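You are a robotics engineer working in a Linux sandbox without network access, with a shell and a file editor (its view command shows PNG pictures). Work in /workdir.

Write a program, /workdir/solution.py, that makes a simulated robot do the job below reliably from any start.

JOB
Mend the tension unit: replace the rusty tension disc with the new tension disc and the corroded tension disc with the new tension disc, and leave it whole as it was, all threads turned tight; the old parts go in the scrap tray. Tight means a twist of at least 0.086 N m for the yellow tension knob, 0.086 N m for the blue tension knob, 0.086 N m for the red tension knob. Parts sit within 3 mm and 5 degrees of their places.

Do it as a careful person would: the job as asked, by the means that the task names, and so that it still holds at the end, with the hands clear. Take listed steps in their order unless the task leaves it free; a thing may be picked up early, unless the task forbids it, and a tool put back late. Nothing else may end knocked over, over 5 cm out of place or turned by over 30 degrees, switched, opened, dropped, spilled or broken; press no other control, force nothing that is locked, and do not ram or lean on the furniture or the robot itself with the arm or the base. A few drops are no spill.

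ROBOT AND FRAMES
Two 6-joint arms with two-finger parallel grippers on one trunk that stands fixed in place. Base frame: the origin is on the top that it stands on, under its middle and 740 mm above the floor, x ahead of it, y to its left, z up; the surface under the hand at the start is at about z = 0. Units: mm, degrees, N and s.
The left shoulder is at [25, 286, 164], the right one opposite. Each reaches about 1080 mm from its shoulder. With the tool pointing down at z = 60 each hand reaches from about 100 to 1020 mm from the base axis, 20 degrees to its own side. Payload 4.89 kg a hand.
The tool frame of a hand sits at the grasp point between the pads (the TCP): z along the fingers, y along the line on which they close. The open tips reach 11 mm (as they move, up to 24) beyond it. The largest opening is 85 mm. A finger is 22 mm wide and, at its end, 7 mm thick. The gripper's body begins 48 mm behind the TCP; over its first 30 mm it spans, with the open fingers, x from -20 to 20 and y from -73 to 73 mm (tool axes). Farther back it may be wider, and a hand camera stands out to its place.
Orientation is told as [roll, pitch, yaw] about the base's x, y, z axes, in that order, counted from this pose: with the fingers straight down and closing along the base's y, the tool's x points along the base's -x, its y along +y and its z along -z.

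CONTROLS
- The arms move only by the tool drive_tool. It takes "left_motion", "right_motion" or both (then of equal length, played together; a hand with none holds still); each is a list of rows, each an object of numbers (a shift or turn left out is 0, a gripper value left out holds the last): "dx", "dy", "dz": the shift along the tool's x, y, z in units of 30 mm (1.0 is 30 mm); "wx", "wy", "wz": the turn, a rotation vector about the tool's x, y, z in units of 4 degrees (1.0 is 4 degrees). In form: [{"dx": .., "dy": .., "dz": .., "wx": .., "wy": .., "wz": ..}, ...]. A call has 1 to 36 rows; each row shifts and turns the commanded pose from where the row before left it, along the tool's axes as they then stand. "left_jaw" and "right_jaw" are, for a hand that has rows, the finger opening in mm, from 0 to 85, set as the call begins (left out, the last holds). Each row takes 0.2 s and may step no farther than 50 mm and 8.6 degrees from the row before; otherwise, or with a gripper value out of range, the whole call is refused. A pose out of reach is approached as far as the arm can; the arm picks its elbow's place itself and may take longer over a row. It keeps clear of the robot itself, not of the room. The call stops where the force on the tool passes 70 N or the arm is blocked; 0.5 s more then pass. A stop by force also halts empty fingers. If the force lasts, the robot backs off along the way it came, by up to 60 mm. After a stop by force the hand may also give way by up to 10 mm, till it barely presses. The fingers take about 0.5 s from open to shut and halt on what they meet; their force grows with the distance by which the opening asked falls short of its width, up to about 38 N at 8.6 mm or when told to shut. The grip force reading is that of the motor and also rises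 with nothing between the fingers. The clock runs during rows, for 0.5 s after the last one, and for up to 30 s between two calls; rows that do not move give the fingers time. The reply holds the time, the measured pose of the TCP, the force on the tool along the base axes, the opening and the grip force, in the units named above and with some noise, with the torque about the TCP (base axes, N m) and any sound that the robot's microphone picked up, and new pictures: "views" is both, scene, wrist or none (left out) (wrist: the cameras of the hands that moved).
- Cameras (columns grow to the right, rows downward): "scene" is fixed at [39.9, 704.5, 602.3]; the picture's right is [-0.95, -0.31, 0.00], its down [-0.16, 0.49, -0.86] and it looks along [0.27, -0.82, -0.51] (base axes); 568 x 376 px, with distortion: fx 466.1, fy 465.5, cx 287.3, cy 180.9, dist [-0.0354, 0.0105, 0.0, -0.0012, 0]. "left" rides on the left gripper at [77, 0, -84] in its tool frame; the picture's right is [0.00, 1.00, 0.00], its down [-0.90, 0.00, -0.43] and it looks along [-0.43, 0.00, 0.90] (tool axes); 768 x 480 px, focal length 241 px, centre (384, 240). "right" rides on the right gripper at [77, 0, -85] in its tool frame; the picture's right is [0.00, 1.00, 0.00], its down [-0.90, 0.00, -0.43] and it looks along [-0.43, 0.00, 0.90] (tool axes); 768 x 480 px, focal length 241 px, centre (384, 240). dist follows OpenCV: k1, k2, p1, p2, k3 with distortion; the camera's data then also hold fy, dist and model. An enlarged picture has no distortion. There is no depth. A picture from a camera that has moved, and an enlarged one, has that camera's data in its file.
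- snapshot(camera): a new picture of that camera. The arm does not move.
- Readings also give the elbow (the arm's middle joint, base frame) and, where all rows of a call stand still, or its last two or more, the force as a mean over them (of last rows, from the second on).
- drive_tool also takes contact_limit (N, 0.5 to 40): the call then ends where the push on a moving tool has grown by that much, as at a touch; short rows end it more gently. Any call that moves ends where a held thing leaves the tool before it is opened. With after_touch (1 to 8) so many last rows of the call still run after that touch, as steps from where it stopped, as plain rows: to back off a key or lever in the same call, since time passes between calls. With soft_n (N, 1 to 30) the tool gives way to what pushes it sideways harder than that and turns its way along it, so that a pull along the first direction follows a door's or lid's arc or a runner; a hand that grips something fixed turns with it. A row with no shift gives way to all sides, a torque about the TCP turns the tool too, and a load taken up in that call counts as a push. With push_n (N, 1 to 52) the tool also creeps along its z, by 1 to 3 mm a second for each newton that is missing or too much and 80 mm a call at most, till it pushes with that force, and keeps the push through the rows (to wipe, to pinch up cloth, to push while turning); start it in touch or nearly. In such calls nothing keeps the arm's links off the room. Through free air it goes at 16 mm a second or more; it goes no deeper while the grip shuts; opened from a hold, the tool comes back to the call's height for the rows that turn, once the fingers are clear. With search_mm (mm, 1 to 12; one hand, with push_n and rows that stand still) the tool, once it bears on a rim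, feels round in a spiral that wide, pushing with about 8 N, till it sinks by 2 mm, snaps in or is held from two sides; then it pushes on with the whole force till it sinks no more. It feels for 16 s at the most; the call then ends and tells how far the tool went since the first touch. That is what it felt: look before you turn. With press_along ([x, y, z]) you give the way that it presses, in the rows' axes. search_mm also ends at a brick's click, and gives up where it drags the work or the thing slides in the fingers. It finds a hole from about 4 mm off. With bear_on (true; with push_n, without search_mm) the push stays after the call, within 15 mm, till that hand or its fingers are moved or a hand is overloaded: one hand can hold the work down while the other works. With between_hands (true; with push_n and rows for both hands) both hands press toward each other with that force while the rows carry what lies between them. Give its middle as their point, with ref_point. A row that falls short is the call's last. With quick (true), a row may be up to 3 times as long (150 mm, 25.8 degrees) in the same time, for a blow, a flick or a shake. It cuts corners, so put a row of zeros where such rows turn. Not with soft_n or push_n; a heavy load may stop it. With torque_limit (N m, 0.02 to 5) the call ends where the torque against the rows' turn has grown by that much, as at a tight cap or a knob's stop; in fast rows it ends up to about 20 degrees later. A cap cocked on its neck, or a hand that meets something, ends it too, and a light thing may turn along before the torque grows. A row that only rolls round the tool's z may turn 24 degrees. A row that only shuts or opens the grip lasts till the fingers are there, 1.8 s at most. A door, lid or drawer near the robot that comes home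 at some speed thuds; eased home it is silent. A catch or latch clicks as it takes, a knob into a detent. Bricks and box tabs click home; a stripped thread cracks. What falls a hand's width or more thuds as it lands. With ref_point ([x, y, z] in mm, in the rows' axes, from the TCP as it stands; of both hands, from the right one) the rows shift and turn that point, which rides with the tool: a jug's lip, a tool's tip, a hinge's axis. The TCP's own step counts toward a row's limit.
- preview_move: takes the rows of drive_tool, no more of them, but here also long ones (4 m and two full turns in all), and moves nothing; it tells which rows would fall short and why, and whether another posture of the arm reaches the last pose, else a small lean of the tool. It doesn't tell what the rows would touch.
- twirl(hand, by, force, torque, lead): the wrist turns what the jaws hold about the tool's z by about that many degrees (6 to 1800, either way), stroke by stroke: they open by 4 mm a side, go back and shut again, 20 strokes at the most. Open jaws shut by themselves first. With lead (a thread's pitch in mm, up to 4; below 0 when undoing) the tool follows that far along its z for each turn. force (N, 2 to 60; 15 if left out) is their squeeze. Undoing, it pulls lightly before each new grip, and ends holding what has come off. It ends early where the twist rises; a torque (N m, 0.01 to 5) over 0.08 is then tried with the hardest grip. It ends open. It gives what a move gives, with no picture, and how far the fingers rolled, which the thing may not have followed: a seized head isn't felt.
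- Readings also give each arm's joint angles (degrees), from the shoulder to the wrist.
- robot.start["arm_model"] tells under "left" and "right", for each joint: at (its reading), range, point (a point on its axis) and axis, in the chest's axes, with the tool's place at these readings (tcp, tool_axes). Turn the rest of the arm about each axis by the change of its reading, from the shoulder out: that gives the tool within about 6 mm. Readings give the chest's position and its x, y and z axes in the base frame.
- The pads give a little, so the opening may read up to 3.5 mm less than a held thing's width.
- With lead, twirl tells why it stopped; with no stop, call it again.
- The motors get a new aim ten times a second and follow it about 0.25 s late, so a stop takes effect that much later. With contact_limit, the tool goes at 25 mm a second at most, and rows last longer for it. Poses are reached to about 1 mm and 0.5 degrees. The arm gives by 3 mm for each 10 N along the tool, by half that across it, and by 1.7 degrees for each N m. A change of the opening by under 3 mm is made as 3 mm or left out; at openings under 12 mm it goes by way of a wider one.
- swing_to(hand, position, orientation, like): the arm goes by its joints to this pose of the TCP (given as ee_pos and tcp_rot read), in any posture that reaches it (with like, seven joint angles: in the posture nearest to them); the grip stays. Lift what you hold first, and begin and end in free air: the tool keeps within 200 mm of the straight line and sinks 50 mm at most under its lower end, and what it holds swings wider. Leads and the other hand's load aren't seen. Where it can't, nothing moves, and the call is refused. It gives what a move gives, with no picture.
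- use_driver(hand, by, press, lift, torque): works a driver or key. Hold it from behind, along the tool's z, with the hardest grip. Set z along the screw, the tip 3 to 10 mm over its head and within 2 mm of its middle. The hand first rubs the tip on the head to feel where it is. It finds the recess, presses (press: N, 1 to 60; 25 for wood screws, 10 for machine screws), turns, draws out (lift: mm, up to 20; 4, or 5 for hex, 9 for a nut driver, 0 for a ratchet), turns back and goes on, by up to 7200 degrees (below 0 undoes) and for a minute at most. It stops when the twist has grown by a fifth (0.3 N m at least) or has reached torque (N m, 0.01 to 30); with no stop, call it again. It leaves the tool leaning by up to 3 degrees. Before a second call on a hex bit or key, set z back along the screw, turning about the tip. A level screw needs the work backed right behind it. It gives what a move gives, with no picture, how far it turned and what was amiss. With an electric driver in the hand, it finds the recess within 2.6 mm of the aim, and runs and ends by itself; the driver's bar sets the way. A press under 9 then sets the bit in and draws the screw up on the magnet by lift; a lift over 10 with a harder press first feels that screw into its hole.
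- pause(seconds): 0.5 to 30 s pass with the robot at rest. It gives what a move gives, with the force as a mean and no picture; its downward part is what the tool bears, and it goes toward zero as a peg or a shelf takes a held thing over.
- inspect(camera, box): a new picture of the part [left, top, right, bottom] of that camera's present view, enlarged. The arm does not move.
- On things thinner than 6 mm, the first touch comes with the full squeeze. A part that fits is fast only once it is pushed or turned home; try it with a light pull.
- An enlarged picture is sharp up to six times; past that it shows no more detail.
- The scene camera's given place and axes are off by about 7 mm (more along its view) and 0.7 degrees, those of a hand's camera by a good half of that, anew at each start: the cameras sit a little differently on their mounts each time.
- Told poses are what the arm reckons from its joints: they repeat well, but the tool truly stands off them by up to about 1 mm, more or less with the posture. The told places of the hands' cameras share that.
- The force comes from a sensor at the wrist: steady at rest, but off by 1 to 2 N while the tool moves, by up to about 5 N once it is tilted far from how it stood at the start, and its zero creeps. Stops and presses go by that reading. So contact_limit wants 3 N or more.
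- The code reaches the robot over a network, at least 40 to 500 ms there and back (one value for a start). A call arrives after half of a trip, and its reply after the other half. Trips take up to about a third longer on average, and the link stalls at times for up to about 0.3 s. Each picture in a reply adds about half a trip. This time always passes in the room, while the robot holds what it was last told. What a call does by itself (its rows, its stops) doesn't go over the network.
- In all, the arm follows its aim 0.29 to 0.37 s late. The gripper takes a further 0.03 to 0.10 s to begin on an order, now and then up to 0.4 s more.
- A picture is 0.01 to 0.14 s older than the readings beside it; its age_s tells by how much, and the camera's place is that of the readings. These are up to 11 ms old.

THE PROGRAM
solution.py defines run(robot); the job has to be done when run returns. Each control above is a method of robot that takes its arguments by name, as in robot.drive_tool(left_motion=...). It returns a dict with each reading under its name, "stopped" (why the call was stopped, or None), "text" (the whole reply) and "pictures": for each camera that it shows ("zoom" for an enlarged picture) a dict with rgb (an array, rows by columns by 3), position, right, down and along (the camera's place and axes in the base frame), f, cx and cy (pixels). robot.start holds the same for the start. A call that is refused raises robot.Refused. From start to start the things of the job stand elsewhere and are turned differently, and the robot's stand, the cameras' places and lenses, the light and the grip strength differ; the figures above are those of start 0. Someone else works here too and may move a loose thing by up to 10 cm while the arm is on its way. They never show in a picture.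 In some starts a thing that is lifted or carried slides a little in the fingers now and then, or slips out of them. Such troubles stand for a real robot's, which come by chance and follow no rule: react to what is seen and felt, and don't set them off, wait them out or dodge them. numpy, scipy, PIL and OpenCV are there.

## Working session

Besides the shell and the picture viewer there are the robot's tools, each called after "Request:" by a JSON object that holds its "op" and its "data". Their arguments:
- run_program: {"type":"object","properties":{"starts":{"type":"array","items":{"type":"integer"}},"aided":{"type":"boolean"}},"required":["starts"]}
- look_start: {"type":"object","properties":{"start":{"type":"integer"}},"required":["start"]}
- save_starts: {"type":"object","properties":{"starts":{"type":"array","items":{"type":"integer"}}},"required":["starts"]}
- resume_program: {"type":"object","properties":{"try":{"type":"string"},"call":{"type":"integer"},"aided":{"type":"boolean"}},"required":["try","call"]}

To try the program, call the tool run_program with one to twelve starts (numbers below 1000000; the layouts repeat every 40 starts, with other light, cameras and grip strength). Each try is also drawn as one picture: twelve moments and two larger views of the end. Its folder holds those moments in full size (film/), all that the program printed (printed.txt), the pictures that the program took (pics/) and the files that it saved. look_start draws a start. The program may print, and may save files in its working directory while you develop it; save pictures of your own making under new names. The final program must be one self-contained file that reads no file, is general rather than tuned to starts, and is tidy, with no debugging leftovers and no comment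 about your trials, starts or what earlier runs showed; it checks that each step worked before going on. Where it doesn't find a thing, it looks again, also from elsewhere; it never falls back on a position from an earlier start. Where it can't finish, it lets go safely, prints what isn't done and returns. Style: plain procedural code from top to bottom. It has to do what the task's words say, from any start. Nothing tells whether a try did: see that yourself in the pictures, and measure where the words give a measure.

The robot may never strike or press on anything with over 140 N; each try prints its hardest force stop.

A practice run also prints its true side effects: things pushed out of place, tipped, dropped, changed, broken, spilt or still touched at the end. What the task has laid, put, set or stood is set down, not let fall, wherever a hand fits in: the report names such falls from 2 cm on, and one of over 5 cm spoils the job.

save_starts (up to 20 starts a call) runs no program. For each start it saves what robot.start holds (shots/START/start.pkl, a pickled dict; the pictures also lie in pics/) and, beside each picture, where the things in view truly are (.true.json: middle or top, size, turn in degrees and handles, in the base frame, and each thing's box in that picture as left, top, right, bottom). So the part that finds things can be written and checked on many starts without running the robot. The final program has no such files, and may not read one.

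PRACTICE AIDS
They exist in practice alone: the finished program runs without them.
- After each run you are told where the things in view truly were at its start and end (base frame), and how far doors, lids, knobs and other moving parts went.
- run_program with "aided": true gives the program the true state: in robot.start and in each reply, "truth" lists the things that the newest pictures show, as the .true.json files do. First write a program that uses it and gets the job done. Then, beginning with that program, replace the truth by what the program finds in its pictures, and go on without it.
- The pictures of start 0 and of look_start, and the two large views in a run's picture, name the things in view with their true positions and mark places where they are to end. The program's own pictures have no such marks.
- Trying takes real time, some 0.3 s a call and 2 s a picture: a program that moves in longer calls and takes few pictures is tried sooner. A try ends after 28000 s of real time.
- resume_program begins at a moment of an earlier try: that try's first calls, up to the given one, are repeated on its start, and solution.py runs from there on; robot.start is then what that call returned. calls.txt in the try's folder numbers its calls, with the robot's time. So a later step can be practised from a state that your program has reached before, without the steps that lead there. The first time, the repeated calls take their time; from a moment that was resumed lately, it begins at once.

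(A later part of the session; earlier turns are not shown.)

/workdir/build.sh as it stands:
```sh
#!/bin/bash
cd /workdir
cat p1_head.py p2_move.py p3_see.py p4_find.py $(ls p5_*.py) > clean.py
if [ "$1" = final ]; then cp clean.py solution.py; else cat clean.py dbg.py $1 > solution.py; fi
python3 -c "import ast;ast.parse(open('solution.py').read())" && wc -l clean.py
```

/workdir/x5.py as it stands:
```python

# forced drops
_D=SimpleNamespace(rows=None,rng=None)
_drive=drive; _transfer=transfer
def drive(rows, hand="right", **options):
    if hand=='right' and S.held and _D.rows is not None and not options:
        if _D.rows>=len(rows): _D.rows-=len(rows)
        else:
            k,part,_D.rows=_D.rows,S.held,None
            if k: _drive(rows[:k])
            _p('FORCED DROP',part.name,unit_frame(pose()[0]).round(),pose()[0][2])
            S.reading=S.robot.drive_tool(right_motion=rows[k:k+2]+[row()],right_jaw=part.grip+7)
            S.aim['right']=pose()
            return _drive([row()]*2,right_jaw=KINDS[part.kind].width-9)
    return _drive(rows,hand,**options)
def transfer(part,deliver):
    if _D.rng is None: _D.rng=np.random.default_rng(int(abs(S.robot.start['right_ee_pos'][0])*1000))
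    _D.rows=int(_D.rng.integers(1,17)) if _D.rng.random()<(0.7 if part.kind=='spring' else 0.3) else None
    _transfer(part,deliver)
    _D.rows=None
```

```bash
cd /workdir && for s in 32 45 79; do echo == $s; awk '/> thread_on/{buf=$0; n=0; on=1; next} on{ if ($0 ~ /^  > |^> /) { if(n) print buf; on=0 } else { buf=buf "\n" $0; if ($0 ~ /> follow_unit/) n=1 } }' runs/026_start$s/log.txt | sed 's/{name=\([^,]*\), [^}]*}/\1/' | cut -c1-190 | grep -v "locate(view#[0-9]*, knob" | head -60; done
```

```text
== 32
    > thread_on(yellow knob) t=473.9
      > look_in_hand(yellow knob) t=481.2
      look_in_hand() = True
      . #317 t=493.5 [220.4, 25.3, 116.6] [0.1, 0.0, 0.1] F [-0.4, 0.5, 0.0] gap 24.8 stopped in row 7 (right hand): 
      > follow_unit() t=493.5
      > look_in_hand(yellow knob) t=506.1
      look_in_hand() = True
      . #330 t=511.8 [220.0, 24.7, 111.5] [0.1, 0.0, 0.1] F [-0.6, -0.3, 0.9] gap 24.8 stopped in row 10 (right hand): 
      . #331 t=513.5 [220.0, 24.7, 111.5] [0.1, 0.0, 0.1] F [-0.7, -0.4, 0.5] gap 35.2 
    . #342 t=527.4 [220.0, 24.9, 111.6] [0.0, 0.0, -146.2] F [-0.8, 0.3, 1.3] gap 24.8 
    stroke(320.000, 24) = [320.600, False]
    . #347 t=539.5 [219.5, 24.7, 111.8] [0.1, -0.1, -145.9] F [0.1, -0.1, 0.1] gap 24.8 
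    stroke(320.000, 24) = [319.800, False]
    . #351 t=551.4 [219.6, 24.8, 110.5] [0.0, -0.1, -146.2] F [0.2, -0.3, 1.3] gap 24.8 
    stroke(320.000, 24) = [320.100, False]
    . #355 t=562.6 [219.5, 24.8, 109.4] [0.1, -0.1, -146.3] F [0.1, 0.2, 0.8] gap 24.8 
    stroke(320.000, 24) = [320.400, False]
    . #359 t=574.6 [219.5, 24.9, 108.8] [0.1, -0.1, -145.9] F [-0.9, -0.5, 1.4] gap 24.4 
    stroke(320.000, 24) = [320.000, False]
    . #363 t=587.0 [219.3, 24.6, 107.4] [-0.1, -0.2, -146.3] F [-0.4, -0.5, 1.6] gap 24.8 
    stroke(320.000, 10) = [320.100, False]
    . #367 t=602.6 [219.3, 24.6, 107.1] [0.2, -0.1, -146.2] F [-1.0, 0.4, 2.1] gap 24.8 
      . #368 t=608.7 [219.7, 24.7, 106.4] [-0.1, 0.0, -29.8] F [-0.7, -0.5, 1.6] gap 24.8 ight hand): the torque grew by the amount asked; the commanded pose is
    stroke(320.000, 10) = [243.500, True]
    . #369 t=610.4 [219.7, 24.7, 106.3] [-0.1, 0.0, -29.7] F [-0.6, -0.1, 0.8] gap 34.8 
    > touch_knob(yellow) t=610.4
      . #373 t=618.2 [219.8, 25.1, 119.0] [-0.1, 0.0, 0.0] F [-0.6, -0.3, 1.9] gap 13.7 stopped in row 15 (right hand): 
    touch_knob() = 95.048
  > thread_on(red post's spring) t=1018.5
    > look_in_hand(red post's spring) t=1026.2
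      locate(view#616, spring, [219.41, -104.33, 125.58], 10) = {top=[219.02, -105.1, 126.49], axis=[0.01, -0.01, 1.0], seen=0.870, score=0.737}
    look_in_hand() = True
    . #626 t=1038.6 [220.2, -105.3, 116.9] [-0.1, -0.2, -0.3] F [-0.3, 0.4, 1.1] gap 16.8 stopped in row 8 (right hand): 
    > follow_unit() t=1038.6
    > look_in_hand(red post's spring) t=1051.2
      locate(view#636, spring, [219.02, -105.1, 126.49], 10) = {top=[219.14, -105.1, 126.38], axis=[0.01, -0.01, 1.0], seen=0.896, score=0.723}
    look_in_hand() = True
    . #643 t=1063.2 [219.8, -104.6, 88.4] [0.1, 0.2, 0.2] F [-0.8, -0.5, 1.6] gap 16.8 stopped in row 4 (right hand): 
    . #644 t=1064.8 [219.8, -104.6, 88.4] [0.1, 0.2, 0.2] F [-0.8, -0.3, 1.2] gap 26.8 
    > thread_on(red knob) t=1083.8
      > look_in_hand(red knob) t=1090.9
      look_in_hand() = True
      . #670 t=1103.0 [220.3, -105.2, 116.7] [0.1, 0.0, 0.0] F [-0.9, -0.6, 0.6] gap 24.8 stopped in row 6 (right hand): 
      > follow_unit() t=1103.0
      > look_in_hand(red knob) t=1115.9
      look_in_hand() = True
      . #690 t=1128.2 [219.7, -104.7, 116.4] [0.1, 0.0, 0.0] F [-0.3, -0.5, 0.4] gap 24.8 stopped in row 7 (right hand): 
      . #691 t=1132.7 [219.7, -105.1, 111.6] [0.2, 0.0, 0.0] F [-0.9, 0.2, 1.2] gap 24.8 ght hand): it sank and bears again, or is held from two sides; the com
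      . #692 t=1134.3 [219.7, -105.1, 111.5] [0.1, 0.0, 0.0] F [-0.8, 0.0, 1.0] gap 34.8 
    . #695 t=1140.1 [219.8, -104.9, 112.3] [0.2, -0.3, -159.4] F [-1.2, -0.1, 0.9] gap 24.8 
    stroke(320.000, 24) = [319.600, False]
    . #699 t=1150.9 [219.5, -105.0, 111.1] [0.3, -0.2, -159.5] F [-0.2, -1.3, 0.8] gap 24.4 
    stroke(320.000, 24) = [319.900, False]
    . #703 t=1162.2 [219.4, -104.9, 110.6] [0.3, -0.2, -158.9] F [-0.1, -0.1, 1.5] gap 24.8 
    stroke(320.000, 24) = [320.100, False]
    . #707 t=1172.9 [219.2, -105.2, 109.7] [0.2, -0.2, -159.0] F [-0.7, -0.6, 0.8] gap 24.8 
    stroke(320.000, 24) = [320.100, False]
    . #711 t=1184.8 [219.2, -105.0, 108.3] [-0.2, 0.0, -159.0] F [-0.3, -1.1, 0.7] gap 24.8 
    stroke(320.000, 24) = [320.200, False]
    . #715 t=1195.5 [219.6, -104.9, 107.9] [0.0, -0.2, -159.5] F [-0.4, -0.8, 1.0] gap 24.8 
== 45
  > thread_on(yellow post's spring) t=469.7
    > look_in_hand(yellow post's spring) t=477.9
      locate(view#287, spring, [269.88, 25.63, 125.6], 10) = {top=[269.38, 25.35, 126.67], axis=[0.01, -0.0, 1.0], seen=0.901, score=0.692}
    look_in_hand() = True
    . #294 t=487.9 [271.3, 25.4, 117.6] [-0.1, 0.2, 0.1] F [-0.1, -0.1, 0.1] gap 16.3 stopped in row 7 (right hand): 
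    > follow_unit() t=487.9
    > look_in_hand(yellow post's spring) t=501.4
      locate(view#304, spring, [269.38, 25.35, 126.67], 10) = {top=[269.53, 25.35, 126.55], axis=[0.01, -0.0, 1.0], seen=0.906, score=0.701}
    look_in_hand() = True
    . #310 t=512.9 [271.0, 25.5, 89.2] [-0.2, 0.0, 0.1] F [-0.3, -0.2, 0.4] gap 16.3 stopped in row 4 (right hand): 
    . #311 t=514.7 [271.0, 25.5, 89.2] [-0.2, 0.0, 0.1] F [-0.2, -0.1, 0.2] gap 26.4 
    > thread_on(yellow knob) t=534.9
      > look_in_hand(yellow knob) t=542.6
      look_in_hand() = True
      . #336 t=555.0 [271.1, 25.5, 117.6] [0.0, 0.2, 0.1] F [-0.3, 0.0, 0.4] gap 24.8 stopped in row 7 (right hand): 
      > follow_unit() t=555.0
      > look_in_hand(yellow knob) t=568.7
      look_in_hand() = True
      . #349 t=574.9 [270.0, 25.2, 112.3] [0.0, 0.2, 0.1] F [-0.5, 0.4, 0.7] gap 24.8 stopped in row 10 (right hand): 
      . #350 t=576.6 [269.9, 25.2, 112.2] [0.0, 0.1, 0.1] F [-0.2, 0.3, 0.5] gap 34.8 
    . #355 t=585.0 [270.0, 25.2, 112.6] [0.0, 0.0, -150.9] F [0.3, -0.9, 0.4] gap 24.8 
    stroke(320.000, 24) = [320.000, False]
    . #364 t=602.0 [270.0, 25.5, 112.2] [0.1, 0.1, -151.1] F [-0.2, -0.4, 0.4] gap 24.8 
    stroke(320.000, 24) = [319.900, False]
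    . #368 t=613.3 [270.0, 25.0, 110.6] [-0.1, 0.5, -151.1] F [0.3, -0.6, -0.1] gap 24.4 
    stroke(320.000, 24) = [320.000, False]
    . #372 t=624.5 [270.0, 25.1, 109.6] [0.0, 0.1, -151.0] F [-1.1, 1.1, -0.1] gap 24.8 
    stroke(320.000, 24) = [320.100, False]
    . #377 t=637.8 [269.9, 25.0, 109.1] [-0.3, -0.1, -151.2] F [-3.2, -1.5, 0.5] gap 24.8 
    stroke(320.000, 24) = [320.200, False]
    . #381 t=649.3 [270.3, 25.2, 108.2] [0.0, 0.1, -150.8] F [-0.4, -0.2, 0.0] gap 24.8 
    stroke(320.000, 10) = [320.200, False]
    . #385 t=664.0 [269.9, 25.1, 107.4] [0.2, 0.2, -151.0] F [-1.3, 0.6, 0.3] gap 24.4 
      . #386 t=670.2 [270.1, 25.1, 106.5] [0.1, -0.2, -34.6] F [-0.7, -0.5, 0.3] gap 24.4 ight hand): the torque grew by the amount asked; the commanded pose is
    stroke(320.000, 10) = [243.500, True]
    . #387 t=672.0 [270.1, 25.2, 106.5] [0.2, -0.2, -33.7] F [-0.8, 0.0, -0.4] gap 34.8 
    > touch_knob(yellow) t=672.0
      . #391 t=680.3 [270.1, 25.3, 119.2] [0.2, -0.2, 0.8] F [-0.4, -0.1, 0.5] gap 13.7 stopped in row 14 (right hand): 
    touch_knob() = 95.248
    > thread_on(red knob) t=1120.3
      > look_in_hand(red knob) t=1128.2
      look_in_hand() = True
      . #647 t=1136.0 [271.0, -104.5, 116.9] [0.0, -0.2, 0.3] F [-0.6, 0.0, 0.1] gap 24.8 stopped in row 8 (right hand): 
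      > follow_unit() t=1136.0
      > look_in_hand(red knob) t=1149.6
      look_in_hand() = True
      . #667 t=1163.1 [271.3, -104.2, 116.9] [0.0, 0.1, 0.3] F [-0.8, -0.1, 0.0] gap 24.8 stopped in row 7 (right hand): 
      . #668 t=1168.8 [270.9, -104.6, 112.2] [-0.4, 0.4, 0.3] F [-0.8, -0.1, 0.5] gap 24.8 ght hand): it sank and bears again, or is held from two sides; the com
      . #669 t=1170.5 [270.9, -104.6, 112.2] [-0.4, 0.4, 0.3] F [-0.2, 0.3, -0.1] gap 34.8 
    . #676 t=1181.2 [270.3, -104.7, 112.4] [-0.2, -0.1, -164.3] F [-0.5, 0.8, 0.1] gap 24.8 
    stroke(320.000, 24) = [320.000, False]
    . #681 t=1193.9 [270.9, -104.3, 111.2] [0.0, 0.2, -164.6] F [0.7, -2.8, 0.0] gap 24.8 
    stroke(320.000, 24) = [320.000, False]
    . #685 t=1205.8 [270.6, -104.6, 110.3] [0.1, 0.0, -164.3] F [0.3, -2.3, 0.3] gap 24.8 
    stroke(320.000, 24) = [320.100, False]
    . #690 t=1218.1 [270.5, -104.2, 109.9] [0.2, -0.2, -164.5] F [-0.3, 0.5, 0.0] gap 24.8 
    stroke(320.000, 24) = [319.800, False]
    . #694 t=1229.3 [270.4, -104.5, 108.6] [-0.1, 0.0, -164.7] F [-0.2, -0.7, 0.2] gap 24.8 
    stroke(320.000, 24) = [319.800, False]
    . #698 t=1241.3 [270.4, -104.5, 108.2] [-0.1, -0.2, -164.7] F [0.0, -0.6, 0.1] gap 24.8 
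== 79
  > thread_on(new disc) t=822.5
    > look_in_hand(new disc) t=830.5
      locate(view#506, disc, [270.13, -104.47, 119.29], 10) = {top=[270.1, -104.12, 119.68], axis=[-0.0, -0.01, 1.0], seen=0.833, score=0.820}
    look_in_hand() = True
    . #516 t=842.6 [271.6, -105.0, 109.9] [-0.2, -0.1, 0.2] F [-0.5, 0.1, 0.7] gap 30.0 stopped in row 8 (right hand): 
    > follow_unit() t=842.6
    > look_in_hand(new disc) t=855.0
      locate(view#526, disc, [270.1, -104.12, 119.68], 10) = {top=[270.12, -104.12, 119.7], axis=[0.01, -0.01, 1.0], seen=0.823, score=0.815}
    look_in_hand() = True
    . #535 t=869.8 [271.3, -104.9, 73.0] [0.1, 0.2, 0.2] F [-0.4, 0.1, 1.1] gap 30.0 stopped in row 6 (right hand): 
    . #536 t=871.4 [271.2, -104.9, 73.0] [0.1, 0.2, 0.2] F [-0.4, 0.0, 1.1] gap 39.7 
```

```bash
cd /workdir && cp clean.py old2/clean_026.py && sed -i 's/(0.7 if part.kind==.spring. else 0.3)/(0.5 if part.kind=="disc" else 0.25)/' x5.py && ./build.sh x5.py
```

```text
1202 clean.py
```

Request:
{"op": "run_program", "data": {"starts": [48,49,50,51,52,53,54,55,56,72], "aided": true}}

```text
start 48: the program ran to its end; ended at 452 s after 319 calls; force stops 0; side effects: none; picture: runs/027_start48/film.png
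truly, at the start (base frame, mm): tension disc middle [320.0, -160.0, 23.0], turned -90.0 degrees; tension disc middle [220.0, 75.0, 59.0], turned -90.0 degrees; tension spring middle [220.0, 75.0, 70.0], turned -90.0 degrees; tension disc middle [220.0, 10.0, 59.0], turned -90.0 degrees; tension spring middle [220.0, 10.0, 70.0], turned -90.0 degrees; tension disc middle [320.0, -230.0, 23.0], turned -90.0 degrees; tension disc middle [220.0, -55.0, 59.0], turned -90.0 degrees; tension spring middle [220.0, -55.0, 70.0], turned -90.0 degrees; yellow tension knob middle [220.0, 75.0, 87.0], turned -90.0 degrees; blue tension knob middle [220.0, 10.0, 87.0], turned -90.0 degrees; red tension knob middle [220.0, -55.0, 87.0], turned -90.0 degrees; tray top [240.0, 225.0, 13.0], turned 0.0 degrees; tension unit leaflet middle [520.0, 82.0, 133.0], turned -88.0 degrees; scrap tray middle [240.0, 225.0, 20.0], turned 0.0 degrees
truly, at the end (base frame, mm): tension disc middle [220.0, 74.0, 55.0], turned -90.0 degrees; tension disc middle [334.0, 13.0, 27.0], turned -90.0 degrees; tension spring middle [331.0, -48.0, 18.0], turned -90.0 degrees; tension disc middle [220.0, 10.0, 55.0], turned -90.0 degrees; tension disc middle [220.0, 10.0, 59.0], turned -90.0 degrees; tension spring middle [220.0, 10.0, 70.0], turned -90.0 degrees; tension disc middle [320.0, -230.0, 23.0], turned -90.0 degrees; tension disc middle [220.0, -55.0, 59.0], turned -90.0 degrees; tension spring middle [220.0, -55.0, 70.0], turned -90.0 degrees; yellow tension knob middle [334.0, 9.0, 17.0], turned 122.0 degrees; blue tension knob middle [220.0, 10.0, 87.0], turned -90.0 degrees; red tension knob middle [220.0, -55.0, 87.0], turned -90.0 degrees; rusty tension disc middle [278.0, 224.0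, 15.0], turned 0.0 degrees; corroded tension disc middle [220.0, -55.0, 55.0], turned -90.0 degrees; tray top [240.0, 225.0, 13.0], turned 0.0 degrees; tension bracket middle [220.0, 10.0, 50.0], turned -90.0 degrees
Looking again: the rusty disc has slipped out of the fingers.
The rusty disc lies in the scrap tray.
Looking again: the yellow post's upper disc has slipped out of the fingers.
Stopped: the yellow post's upper disc was not found again. Not done: replacing the rusty disc, replacing the corroded disc, checking that all knobs are tight.

start 49: the program ran to its end; ended at 1331 s after 838 calls; force stops 0; side effects: none; picture: runs/027_start49/film.png
truly, at the start (base frame, mm): tension disc middle [420.0, -60.0, 23.0], turned -90.0 degrees; tension disc middle [320.0, 175.0, 59.0], turned -90.0 degrees; tension spring middle [320.0, 175.0, 70.0], turned -90.0 degrees; tension disc middle [320.0, 110.0, 59.0], turned -90.0 degrees; tension spring middle [320.0, 110.0, 70.0], turned -90.0 degrees; tension disc middle [420.0, -130.0, 23.0], turned -90.0 degrees; tension disc middle [320.0, 45.0, 59.0], turned -90.0 degrees; tension spring middle [320.0, 45.0, 70.0], turned -90.0 degrees; yellow tension knob middle [320.0, 175.0, 87.0], turned -90.0 degrees; blue tension knob middle [320.0, 110.0, 87.0], turned -90.0 degrees; red tension knob middle [320.0, 45.0, 87.0], turned -90.0 degrees; tray top [340.0, 325.0, 13.0], turned 0.0 degrees; tension unit leaflet middle [619.0, 96.0, 133.0], turned -90.0 degrees; small blue jeans middle [399.0, 634.0, 30.0], its own corners (two of the hem, then the upper outer ends) [[392.0, 645.0, 2.0], [316.0, 637.0, 6.0], [296.0, 580.0, 16.0], [393.0, 693.0, 61.0]], the middle of its top edge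 [402.0, 621.0, 37.0], 22% lying open; scrap tray middle [340.0, 325.0, 20.0], turned 0.0 degrees; repair board middle [360.0, 110.0, 15.0], turned -90.0 degrees
truly, at the end (base frame, mm): tension disc middle [320.0, 174.0, 55.0], turned -92.0 degrees; tension disc middle [319.0, 175.0, 59.0], turned -86.0 degrees; tension spring middle [320.0, 174.0, 70.0], turned -90.0 degrees; tension disc middle [320.0, 109.0, 59.0], turned -90.0 degrees; tension spring middle [320.0, 109.0, 70.0], turned -90.0 degrees; tension disc middle [320.0, 44.0, 55.0], turned -90.0 degrees; tension disc middle [320.0, 45.0, 59.0], turned -90.0 degrees; tension spring middle [320.0, 45.0, 70.0], turned -91.0 degrees; yellow tension knob middle [320.0, 174.0, 87.0], turned 127.0 degrees; blue tension knob middle [320.0, 109.0, 87.0], turned -92.0 degrees; red tension knob middle [320.0, 44.0, 87.0], turned 136.0 degrees; rusty tension disc middle [377.0, 325.0, 15.0], turned -90.0 degrees; corroded tension disc middle [339.0, 325.0, 15.0], turned -90.0 degrees; tray top [340.0, 325.0, 13.0], turned 0.0 degrees; tension bracket middle [320.0, 109.0, 50.0], turned -90.0 degrees; repair board middle [360.0, 110.0, 15.0], turned -90.0 degrees
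Looking again: the yellow post's spring has slipped out of the fingers.
Looking again: the yellow post's upper disc has slipped out of the fingers.
Looking again: the rusty disc has slipped out of the fingers.
The rusty disc lies in the scrap tray.
Looking again: the yellow post's upper disc has slipped out of the fingers.
The yellow knob holds a twist of 0.17 N m.
Looking again: the red post's spring has slipped out of the fingers.
Looking again: the corroded disc has slipped out of the fingers.
The corroded disc lies in the scrap tray.
Looking again: the red post's spring has slipped out of the fingers.
The red knob holds a twist of 0.17 N m.
The blue knob holds a twist of 0.17 N m.
The tension unit is mended.

start 50: the program ran to its end; ended at 1486 s after 895 calls; force stops 0; side effects: none; picture: runs/027_start50/film.png
truly, at the start (base frame, mm): tension disc middle [320.0, -110.0, 23.0], turned -90.0 degrees; tension disc middle [220.0, 125.0, 59.0], turned -90.0 degrees; tension spring middle [220.0, 125.0, 70.0], turned -90.0 degrees; tension disc middle [220.0, 60.0, 55.0], turned -90.0 degrees; tension disc middle [220.0, 60.0, 59.0], turned -90.0 degrees; tension spring middle [220.0, 60.0, 70.0], turned -90.0 degrees; tension disc middle [320.0, -180.0, 23.0], turned -90.0 degrees; tension disc middle [220.0, -5.0, 59.0], turned -90.0 degrees; tension spring middle [220.0, -5.0, 70.0], turned -90.0 degrees; yellow tension knob middle [220.0, 125.0, 87.0], turned -90.0 degrees; blue tension knob middle [220.0, 60.0, 87.0], turned -90.0 degrees; red tension knob middle [220.0, -5.0, 87.0], turned -90.0 degrees; rusty tension disc middle [220.0, 125.0, 55.0], turned -90.0 degrees; corroded tension disc middle [220.0, -5.0, 55.0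], turned -90.0 degrees; tray top [240.0, 275.0, 13.0], turned 0.0 degrees; tension unit leaflet middle [537.0, 34.0, 133.0], turned -93.0 degrees
truly, at the end (base frame, mm): tension disc middle [220.0, 125.0, 55.0], turned -90.0 degrees; tension disc middle [220.0, 125.0, 59.0], turned -102.0 degrees; tension spring middle [220.0, 125.0, 70.0], turned -75.0 degrees; tension disc middle [221.0, 59.0, 55.0], turned -90.0 degrees; tension disc middle [221.0, 59.0, 59.0], turned -90.0 degrees; tension spring middle [221.0, 59.0, 70.0], turned -90.0 degrees; tension disc middle [220.0, -5.0, 55.0], turned -90.0 degrees; tension disc middle [220.0, -5.0, 59.0], turned -26.0 degrees; tension spring middle [221.0, -5.0, 70.0], turned -90.0 degrees; yellow tension knob middle [221.0, 124.0, 87.0], turned 118.0 degrees; blue tension knob middle [221.0, 59.0, 87.0], turned -93.0 degrees; red tension knob middle [221.0, -6.0, 87.0], turned 128.0 degrees; rusty tension disc middle [278.0, 275.0, 15.0], turned -90.0 degrees; corroded tension disc middle [238.0, 275.0, 15.0], turned -90.0 degrees; tray top [240.0, 275.0, 13.0], turned 0.0 degrees; tension bracket middle [221.0, 59.0, 50.0], turned -90.0 degrees
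Looking again: the yellow post's spring has slipped out of the fingers.
Looking again: the yellow post's upper disc has slipped out of the fingers.
Looking again: the rusty disc has slipped out of the fingers.
The rusty disc lies in the scrap tray.
Looking again: the new disc has slipped out of the fingers.
Looking again: the yellow post's upper disc has slipped out of the fingers.
The yellow knob holds a twist of 0.17 N m.
Looking again: the red post's upper disc has slipped out of the fingers.
The corroded disc lies in the scrap tray.
Looking again: the new disc has slipped out of the fingers.
Looking again: the red post's upper disc has slipped out of the fingers.
The red knob holds a twist of 0.17 N m.
The blue knob holds a twist of 0.17 N m.
The tension unit is mended.

start 51: the program ran to its end; ended at 1293 s after 869 calls; force stops 0; side effects: none; picture: runs/027_start51/film.png
truly, at the start (base frame, mm): tension disc middle [320.0, -160.0, 23.0], turned -90.0 degrees; tension disc middle [220.0, 75.0, 59.0], turned -90.0 degrees; tension spring middle [220.0, 75.0, 70.0], turned -90.0 degrees; tension disc middle [220.0, 10.0, 55.0], turned -90.0 degrees; tension disc middle [220.0, 10.0, 59.0], turned -90.0 degrees; tension spring middle [220.0, 10.0, 70.0], turned -90.0 degrees; tension disc middle [320.0, -230.0, 23.0], turned -90.0 degrees; tension disc middle [220.0, -55.0, 59.0], turned -90.0 degrees; tension spring middle [220.0, -55.0, 70.0], turned -90.0 degrees; yellow tension knob middle [220.0, 75.0, 87.0], turned -90.0 degrees; blue tension knob middle [220.0, 10.0, 87.0], turned -90.0 degrees; red tension knob middle [220.0, -55.0, 87.0], turned -90.0 degrees; rusty tension disc middle [220.0, 75.0, 55.0], turned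 -90.0 degrees; tray top [240.0, 225.0, 13.0], turned 0.0 degrees; tension unit leaflet middle [540.0, 30.0, 133.0], turned -88.0 degrees; scrap tray middle [240.0, 225.0, 20.0], turned 0.0 degrees
truly, at the end (base frame, mm): tension disc middle [220.0, 75.0, 55.0], turned -110.0 degrees; tension disc middle [220.0, 75.0, 59.0], turned -90.0 degrees; tension spring middle [221.0, 75.0, 70.0], turned -90.0 degrees; tension disc middle [220.0, 10.0, 55.0], turned -90.0 degrees; tension disc middle [220.0, 10.0, 59.0], turned -90.0 degrees; tension spring middle [220.0, 10.0, 70.0], turned -90.0 degrees; tension disc middle [220.0, -55.0, 55.0], turned -90.0 degrees; tension disc middle [220.0, -55.0, 59.0], turned -100.0 degrees; tension spring middle [221.0, -55.0, 70.0], turned -88.0 degrees; yellow tension knob middle [220.0, 75.0, 87.0], turned 119.0 degrees; blue tension knob middle [220.0, 10.0, 87.0], turned -92.0 degrees; red tension knob middle [220.0, -55.0, 87.0], turned 135.0 degrees; rusty tension disc middle [277.0, 226.0, 15.0], turned -90.0 degrees; corroded tension disc middle [239.0, 225.0, 15.0], turned -89.0 degrees; tray top [240.0, 225.0, 13.0], turned 0.0 degrees; tension bracket middle [220.0, 10.0, 50.0], turned -90.0 degrees
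Looking again: the yellow post's upper disc has slipped out of the fingers.
The rusty disc lies in the scrap tray.
Looking again: the new disc has slipped out of the fingers.
Looking again: the yellow post's upper disc has slipped out of the fingers.
Looking again: the yellow post's spring has slipped out of the fingers.
The yellow knob holds a twist of 0.17 N m.
Looking again: the red post's spring has slipped out of the fingers.
Looking again: the corroded disc has slipped out of the fingers.
The corroded disc lies in the scrap tray.
Looking again: the red post's upper disc has slipped out of the fingers.
The red knob holds a twist of 0.17 N m.
The blue knob holds a twist of 0.17 N m.
The tension unit is mended.

start 52: the program ran to its end; ended at 1516 s after 867 calls; force stops 0; side effects: none; picture: runs/027_start52/film.png
truly, at the start (base frame, mm): tension disc middle [320.0, -160.0, 23.0], turned -90.0 degrees; tension disc middle [220.0, 75.0, 59.0], turned -90.0 degrees; tension disc middle [220.0, 10.0, 59.0], turned -90.0 degrees; tension disc middle [320.0, -230.0, 23.0], turned -90.0 degrees; tension disc middle [220.0, -55.0, 59.0], turned -90.0 degrees; yellow tension knob middle [220.0, 75.0, 87.0], turned -90.0 degrees; blue tension knob middle [220.0, 10.0, 87.0], turned -90.0 degrees; red tension knob middle [220.0, -55.0, 87.0], turned -90.0 degrees; tray top [240.0, 225.0, 13.0], turned 0.0 degrees; tension unit leaflet middle [519.0, 38.0, 133.0], turned -89.0 degrees; scrap tray middle [240.0, 225.0, 20.0], turned 0.0 degrees; repair board middle [260.0, 10.0, 15.0], turned -90.0 degrees; tension bracket middle [220.0, 10.0, 50.0], turned -90.0 degrees
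truly, at the end (base frame, mm): tension disc middle [219.0, 76.0, 59.0], turned -90.0 degrees; tension spring middle [220.0, 76.0, 70.0], turned -90.0 degrees; tension disc middle [220.0, 11.0, 59.0], turned -90.0 degrees; tension disc middle [220.0, -54.0, 55.0], turned -90.0 degrees; tension disc middle [219.0, -54.0, 59.0], turned 115.0 degrees; tension spring middle [220.0, -54.0, 70.0], turned -90.0 degrees; yellow tension knob middle [220.0, 76.0, 87.0], turned 119.0 degrees; blue tension knob middle [220.0, 11.0, 87.0], turned -92.0 degrees; red tension knob middle [220.0, -54.0, 87.0], turned 137.0 degrees; rusty tension disc middle [274.0, 225.0, 15.0], turned -90.0 degrees; corroded tension disc middle [237.0, 225.0, 15.0], turned -91.0 degrees; tray top [240.0, 225.0, 13.0], turned 0.0 degrees; tension bracket middle [220.0, 11.0, 50.0], turned -90.0 degrees; repair board middle [260.0, 10.0, 15.0], turned -90.0 degrees; scrap tray middle [240.0, 225.0, 20.0], turned 0.0 degrees; tension unit leaflet middle [519.0, 38.0, 133.0], turned -89.0 degrees
Looking again: the rusty disc has slipped out of the fingers.
The rusty disc lies in the scrap tray.
Looking again: the yellow post's upper disc has slipped out of the fingers.
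The yellow knob holds a twist of 0.17 N m.
Looking again: the red post's upper disc has slipped out of the fingers.
Looking again: the red post's upper disc has slipped out of the fingers.
Looking again: the corroded disc has slipped out of the fingers.
The corroded disc lies in the scrap tray.
Looking again: the red post's upper disc has slipped out of the fingers.
The red knob holds a twist of 0.17 N m.
The blue knob holds a twist of 0.17 N m.
The tension unit is mended.

start 53: the program ran to its end; ended at 1240 s after 841 calls; force stops 0; side effects: none; picture: runs/027_start53/film.png
truly, at the start (base frame, mm): tension disc middle [370.0, -210.0, 23.0], turned -90.0 degrees; tension disc middle [270.0, 25.0, 59.0], turned -90.0 degrees; tension spring middle [270.0, 25.0, 70.0], turned -90.0 degrees; tension disc middle [270.0, -40.0, 55.0], turned -90.0 degrees; tension disc middle [270.0, -40.0, 59.0], turned -90.0 degrees; tension spring middle [270.0, -40.0, 70.0], turned -90.0 degrees; tension disc middle [370.0, -280.0, 23.0], turned -90.0 degrees; tension disc middle [270.0, -105.0, 59.0], turned -90.0 degrees; tension spring middle [270.0, -105.0, 70.0], turned -90.0 degrees; yellow tension knob middle [270.0, 25.0, 87.0], turned -90.0 degrees; blue tension knob middle [270.0, -40.0, 87.0], turned -90.0 degrees; red tension knob middle [270.0, -105.0, 87.0], turned -90.0 degrees; rusty tension disc middle [270.0, 25.0, 55.0], turned -90.0 degrees; corroded tension disc middle [270.0, -105.0, 55.0], turned -90.0 degrees; tray top [290.0, 175.0, 13.0], turned 0.0 degrees; tension unit leaflet middle [572.0, 17.0, 133.0], turned -93.0 degrees
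truly, at the end (base frame, mm): tension disc middle [270.0, 25.0, 55.0], turned -90.0 degrees; tension disc middle [270.0, 25.0, 59.0], turned -102.0 degrees; tension spring middle [270.0, 26.0, 70.0], turned -90.0 degrees; tension disc middle [270.0, -40.0, 55.0], turned -90.0 degrees; tension disc middle [270.0, -40.0, 59.0], turned -90.0 degrees; tension spring middle [270.0, -40.0, 70.0], turned -90.0 degrees; tension disc middle [269.0, -105.0, 55.0], turned -90.0 degrees; tension disc middle [269.0, -105.0, 59.0], turned -90.0 degrees; tension spring middle [270.0, -105.0, 70.0], turned -90.0 degrees; yellow tension knob middle [270.0, 25.0, 87.0], turned 125.0 degrees; blue tension knob middle [270.0, -40.0, 87.0], turned -94.0 degrees; red tension knob middle [270.0, -105.0, 87.0], turned 141.0 degrees; rusty tension disc middle [328.0, 175.0, 15.0], turned -90.0 degrees; corroded tension disc middle [290.0, 176.0, 15.0], turned -90.0 degrees; tray top [290.0, 175.0, 13.0], turned 0.0 degrees; tension bracket middle [270.0, -40.0, 50.0], turned -90.0 degrees
Looking again: the yellow post's upper disc has slipped out of the fingers.
Looking again: the rusty disc has slipped out of the fingers.
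The rusty disc lies in the scrap tray.
Looking again: the yellow post's spring has slipped out of the fingers.
Looking again: the yellow knob has slipped out of the fingers.
The yellow knob holds a twist of 0.17 N m.
Looking again: the red post's upper disc has slipped out of the fingers.
The corroded disc lies in the scrap tray.
The red knob holds a twist of 0.17 N m.
The blue knob holds a twist of 0.17 N m.
The tension unit is mended.

start 54: the program ran to its end; ended at 1642 s after 939 calls; force stops 0; side effects: none; picture: runs/027_start54/film.png
truly, at the start (base frame, mm): tension disc middle [420.0, -110.0, 23.0], turned -90.0 degrees; tension disc middle [320.0, 125.0, 59.0], turned -90.0 degrees; tension spring middle [320.0, 125.0, 70.0], turned -90.0 degrees; tension disc middle [320.0, 60.0, 55.0], turned -90.0 degrees; tension disc middle [320.0, 60.0, 59.0], turned -90.0 degrees; tension spring middle [320.0, 60.0, 70.0], turned -90.0 degrees; tension disc middle [420.0, -180.0, 23.0], turned -90.0 degrees; tension disc middle [320.0, -5.0, 59.0], turned -90.0 degrees; tension spring middle [320.0, -5.0, 70.0], turned -90.0 degrees; yellow tension knob middle [320.0, 125.0, 87.0], turned -90.0 degrees; blue tension knob middle [320.0, 60.0, 87.0], turned -90.0 degrees; red tension knob middle [320.0, -5.0, 87.0], turned -90.0 degrees; rusty tension disc middle [320.0, 125.0, 55.0], turned -90.0 degrees; corroded tension disc middle [320.0, -5.0, 55.0], turned -90.0 degrees; tray top [340.0, 275.0, 13.0], turned 0.0 degrees; tension unit leaflet middle [618.0, -2.0, 133.0], turned -89.0 degrees
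truly, at the end (base frame, mm): tension disc middle [320.0, 125.0, 55.0], turned -90.0 degrees; tension disc middle [320.0, 124.0, 59.0], turned -90.0 degrees; tension spring middle [320.0, 125.0, 70.0], turned -90.0 degrees; tension disc middle [319.0, 60.0, 55.0], turned -90.0 degrees; tension disc middle [319.0, 60.0, 59.0], turned -90.0 degrees; tension spring middle [319.0, 60.0, 70.0], turned -90.0 degrees; tension disc middle [319.0, -5.0, 55.0], turned -90.0 degrees; tension disc middle [319.0, -5.0, 59.0], turned -90.0 degrees; tension spring middle [319.0, -5.0, 70.0], turned -90.0 degrees; yellow tension knob middle [319.0, 125.0, 87.0], turned -135.0 degrees; blue tension knob middle [319.0, 60.0, 87.0], turned -92.0 degrees; red tension knob middle [319.0, -5.0, 87.0], turned 46.0 degrees; rusty tension disc middle [375.0, 275.0, 15.0], turned -90.0 degrees; corroded tension disc middle [338.0, 275.0, 15.0], turned -90.0 degrees; tray top [340.0, 275.0, 13.0], turned 0.0 degrees; tension bracket middle [319.0, 60.0, 50.0], turned -90.0 degrees
Looking again: the yellow knob has slipped out of the fingers.
Looking again: the yellow knob has slipped out of the fingers.
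Looking again: the yellow post's upper disc has slipped out of the fingers.
Looking again: the rusty disc has slipped out of the fingers.
The rusty disc lies in the scrap tray.
Looking again: the yellow knob has slipped out of the fingers.
The yellow knob holds a twist of 0.17 N m.
Looking again: the red knob has slipped out of the fingers.
Looking again: the red post's spring has slipped out of the fingers.
Looking again: the corroded disc has slipped out of the fingers.
The corroded disc lies in the scrap tray.
Looking again: the red knob has slipped out of the fingers.
The red knob holds a twist of 0.17 N m.
The blue knob holds a twist of 0.17 N m.
The tension unit is mended.

start 55: the program ran to its end; ended at 1702 s after 1033 calls; force stops 0; side effects: none; picture: runs/027_start55/film.png
truly, at the start (base frame, mm): tension disc middle [320.0, -160.0, 23.0], turned -90.0 degrees; tension disc middle [220.0, 75.0, 59.0], turned -90.0 degrees; tension disc middle [220.0, 10.0, 59.0], turned -90.0 degrees; tension disc middle [320.0, -230.0, 23.0], turned -90.0 degrees; tension disc middle [220.0, -55.0, 59.0], turned -90.0 degrees; yellow tension knob middle [220.0, 75.0, 87.0], turned -90.0 degrees; blue tension knob middle [220.0, 10.0, 87.0], turned -90.0 degrees; red tension knob middle [220.0, -55.0, 87.0], turned -90.0 degrees; tray top [240.0, 225.0, 13.0], turned 0.0 degrees; tension unit leaflet middle [524.0, -19.0, 133.0], turned -88.0 degrees; scrap tray middle [240.0, 225.0, 20.0], turned 0.0 degrees; repair board middle [260.0, 10.0, 15.0], turned -90.0 degrees; tension bracket middle [220.0, 10.0, 50.0], turned -90.0 degrees
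truly, at the end (base frame, mm): tension disc middle [219.0, 75.0, 55.0], turned -90.0 degrees; tension disc middle [220.0, 75.0, 59.0], turned -177.0 degrees; tension spring middle [220.0, 74.0, 70.0], turned -86.0 degrees; tension disc middle [219.0, 10.0, 59.0], turned -90.0 degrees; tension disc middle [219.0, -55.0, 55.0], turned -89.0 degrees; tension disc middle [220.0, -55.0, 59.0], turned -3.0 degrees; tension spring middle [220.0, -56.0, 70.0], turned -90.0 degrees; yellow tension knob middle [220.0, 75.0, 87.0], turned 123.0 degrees; blue tension knob middle [219.0, 10.0, 87.0], turned -92.0 degrees; red tension knob middle [219.0, -55.0, 87.0], turned -150.0 degrees; rusty tension disc middle [277.0, 225.0, 15.0], turned -90.0 degrees; corroded tension disc middle [237.0, 226.0, 15.0], turned -88.0 degrees; tray top [240.0, 225.0, 13.0], turned 0.0 degrees; tension bracket middle [219.0, 10.0, 50.0], turned -90.0 degrees; repair board middle [260.0, 10.0, 15.0], turned -90.0 degrees; scrap tray middle [240.0, 225.0, 20.0], turned 0.0 degrees
Looking again: the yellow post's upper disc has slipped out of the fingers.
The rusty disc lies in the scrap tray.
Looking again: the yellow post's upper disc has slipped out of the fingers.
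Looking again: the yellow post's spring has slipped out of the fingers.
The yellow knob holds a twist of 0.17 N m.
Looking again: the red knob has slipped out of the fingers.
Looking again: the red post's spring has slipped out of the fingers.
Looking again: the red post's upper disc has slipped out of the fingers.
Looking again: the corroded disc has slipped out of the fingers.
The corroded disc lies in the scrap tray.
Looking again: the new disc has slipped out of the fingers.
Looking again: the red post's upper disc has slipped out of the fingers.
Looking again: the red knob has slipped out of the fingers.
The red knob holds a twist of 0.17 N m.
The blue knob holds a twist of 0.17 N m.
The tension unit is mended.

start 56: the program ran to its end; ended at 1040 s after 696 calls; force stops 0; side effects: none; picture: runs/027_start56/film.png
truly, at the start (base frame, mm): tension disc middle [320.0, -110.0, 23.0], turned -90.0 degrees; tension disc middle [220.0, 125.0, 59.0], turned -90.0 degrees; tension spring middle [220.0, 125.0, 70.0], turned -90.0 degrees; tension disc middle [220.0, 60.0, 59.0], turned -90.0 degrees; tension spring middle [220.0, 60.0, 70.0], turned -90.0 degrees; tension disc middle [320.0, -180.0, 23.0], turned -90.0 degrees; tension disc middle [220.0, -5.0, 59.0], turned -90.0 degrees; tension spring middle [220.0, -5.0, 70.0], turned -90.0 degrees; yellow tension knob middle [220.0, 125.0, 87.0], turned -90.0 degrees; blue tension knob middle [220.0, 60.0, 87.0], turned -90.0 degrees; red tension knob middle [220.0, -5.0, 87.0], turned -90.0 degrees; rusty tension disc middle [220.0, 125.0, 55.0], turned -90.0 degrees; tray top [240.0, 275.0, 13.0], turned 0.0 degrees; tension unit leaflet middle [522.0, 182.0, 133.0], turned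 -89.0 degrees; scrap tray middle [240.0, 275.0, 20.0], turned 0.0 degrees; small blue jeans middle [299.0, 584.0, 30.0], its own corners (two of the hem, then the upper outer ends) [[292.0, 595.0, 2.0], [216.0, 587.0, 6.0], [196.0, 530.0, 16.0], [293.0, 643.0, 61.0]], the middle of its top edge [302.0, 571.0, 37.0], 22% lying open
truly, at the end (base frame, mm): tension disc middle [220.0, 125.0, 55.0], turned -90.0 degrees; tension disc middle [220.0, 125.0, 59.0], turned -90.0 degrees; tension spring middle [220.0, 125.0, 70.0], turned -90.0 degrees; tension disc middle [221.0, 60.0, 55.0], turned -90.0 degrees; tension disc middle [221.0, 60.0, 59.0], turned -90.0 degrees; tension spring middle [221.0, 60.0, 70.0], turned -90.0 degrees; tension disc middle [220.0, -5.0, 55.0], turned -90.0 degrees; tension disc middle [332.0, 60.0, 27.0], turned -90.0 degrees; tension spring middle [332.0, 118.0, 18.0], turned -90.0 degrees; yellow tension knob middle [221.0, 125.0, 87.0], turned -125.0 degrees; blue tension knob middle [221.0, 60.0, 87.0], turned -90.0 degrees; red tension knob middle [333.0, 59.0, 17.0], turned 136.0 degrees; rusty tension disc middle [278.0, 275.0, 15.0], turned -90.0 degrees; corroded tension disc middle [239.0, 275.0, 15.0], turned -90.0 degrees; tray top [240.0, 275.0, 13.0], turned 0.0 degrees; scrap tray middle [240.0, 275.0, 20.0], turned 0.0 degrees
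Looking again: the yellow knob has slipped out of the fingers.
The rusty disc lies in the scrap tray.
Looking again: the yellow post's upper disc has slipped out of the fingers.
The yellow knob holds a twist of 0.17 N m.
Looking again: the corroded disc has slipped out of the fingers.
The corroded disc lies in the scrap tray.
Looking again: the red post's upper disc has slipped out of the fingers.
Stopped: the red post's upper disc was not found again. Not done: replacing the corroded disc, checking that all knobs are tight.

start 72: the program ran to its end; ended at 1219 s after 705 calls; force stops 0; side effects: none; picture: runs/027_start72/film.png
truly, at the start (base frame, mm): tension disc middle [320.0, -210.0, 23.0], turned -90.0 degrees; tension disc middle [220.0, 25.0, 59.0], turned -90.0 degrees; tension spring middle [220.0, 25.0, 70.0], turned -90.0 degrees; tension disc middle [220.0, -40.0, 55.0], turned -90.0 degrees; tension disc middle [220.0, -40.0, 59.0], turned -90.0 degrees; tension spring middle [220.0, -40.0, 70.0], turned -90.0 degrees; tension disc middle [320.0, -280.0, 23.0], turned -90.0 degrees; tension disc middle [220.0, -105.0, 59.0], turned -90.0 degrees; tension spring middle [220.0, -105.0, 70.0], turned -90.0 degrees; yellow tension knob middle [220.0, 25.0, 87.0], turned -90.0 degrees; blue tension knob middle [220.0, -40.0, 87.0], turned -90.0 degrees; red tension knob middle [220.0, -105.0, 87.0], turned -90.0 degrees; rusty tension disc middle [220.0, 25.0, 55.0], turned -90.0 degrees; corroded tension disc middle [220.0, -105.0, 55.0], turned -90.0 degrees; tray top [240.0, 175.0, 13.0], turned 0.0 degrees; tension unit leaflet middle [516.0, -89.0, 133.0], turned -91.0 degrees
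truly, at the end (base frame, mm): tension disc middle [219.0, 26.0, 55.0], turned -101.0 degrees; tension disc middle [219.0, 25.0, 59.0], turned -89.0 degrees; tension spring middle [218.0, 25.0, 70.0], turned -89.0 degrees; tension disc middle [219.0, -40.0, 55.0], turned -90.0 degrees; tension disc middle [219.0, -40.0, 59.0], turned -90.0 degrees; tension spring middle [219.0, -40.0, 70.0], turned -90.0 degrees; tension disc middle [320.0, -280.0, 23.0], turned -90.0 degrees; tension disc middle [219.0, -105.0, 59.0], turned -90.0 degrees; tension spring middle [219.0, -104.0, 70.0], turned -90.0 degrees; yellow tension knob middle [219.0, 25.0, 87.0], turned -39.0 degrees; blue tension knob middle [219.0, -40.0, 87.0], turned -89.0 degrees; red tension knob middle [410.0, -125.0, 15.0], turned -43.0 degrees; rusty tension disc middle [277.0, 176.0, 15.0], turned -89.0 degrees; corroded tension disc middle [219.0, -105.0, 55.0], turned -90.0 degrees; tray top [240.0, 175.0, 13.0], turned 0.0 degrees; tension unit leaflet middle [516.0, -89.0, 133.0], turned -91.0 degrees
Looking again: the yellow knob has slipped out of the fingers.
Looking again: the yellow post's upper disc has slipped out of the fingers.
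Looking again: the rusty disc has slipped out of the fingers.
The rusty disc lies in the scrap tray.
Looking again: the new disc has slipped out of the fingers.
The yellow knob holds a twist of 0.17 N m.
Looking again: the red knob has slipped out of the fingers.
Stopped: the red knob was not found again. Not done: replacing the corroded disc, checking that all knobs are tight.
```

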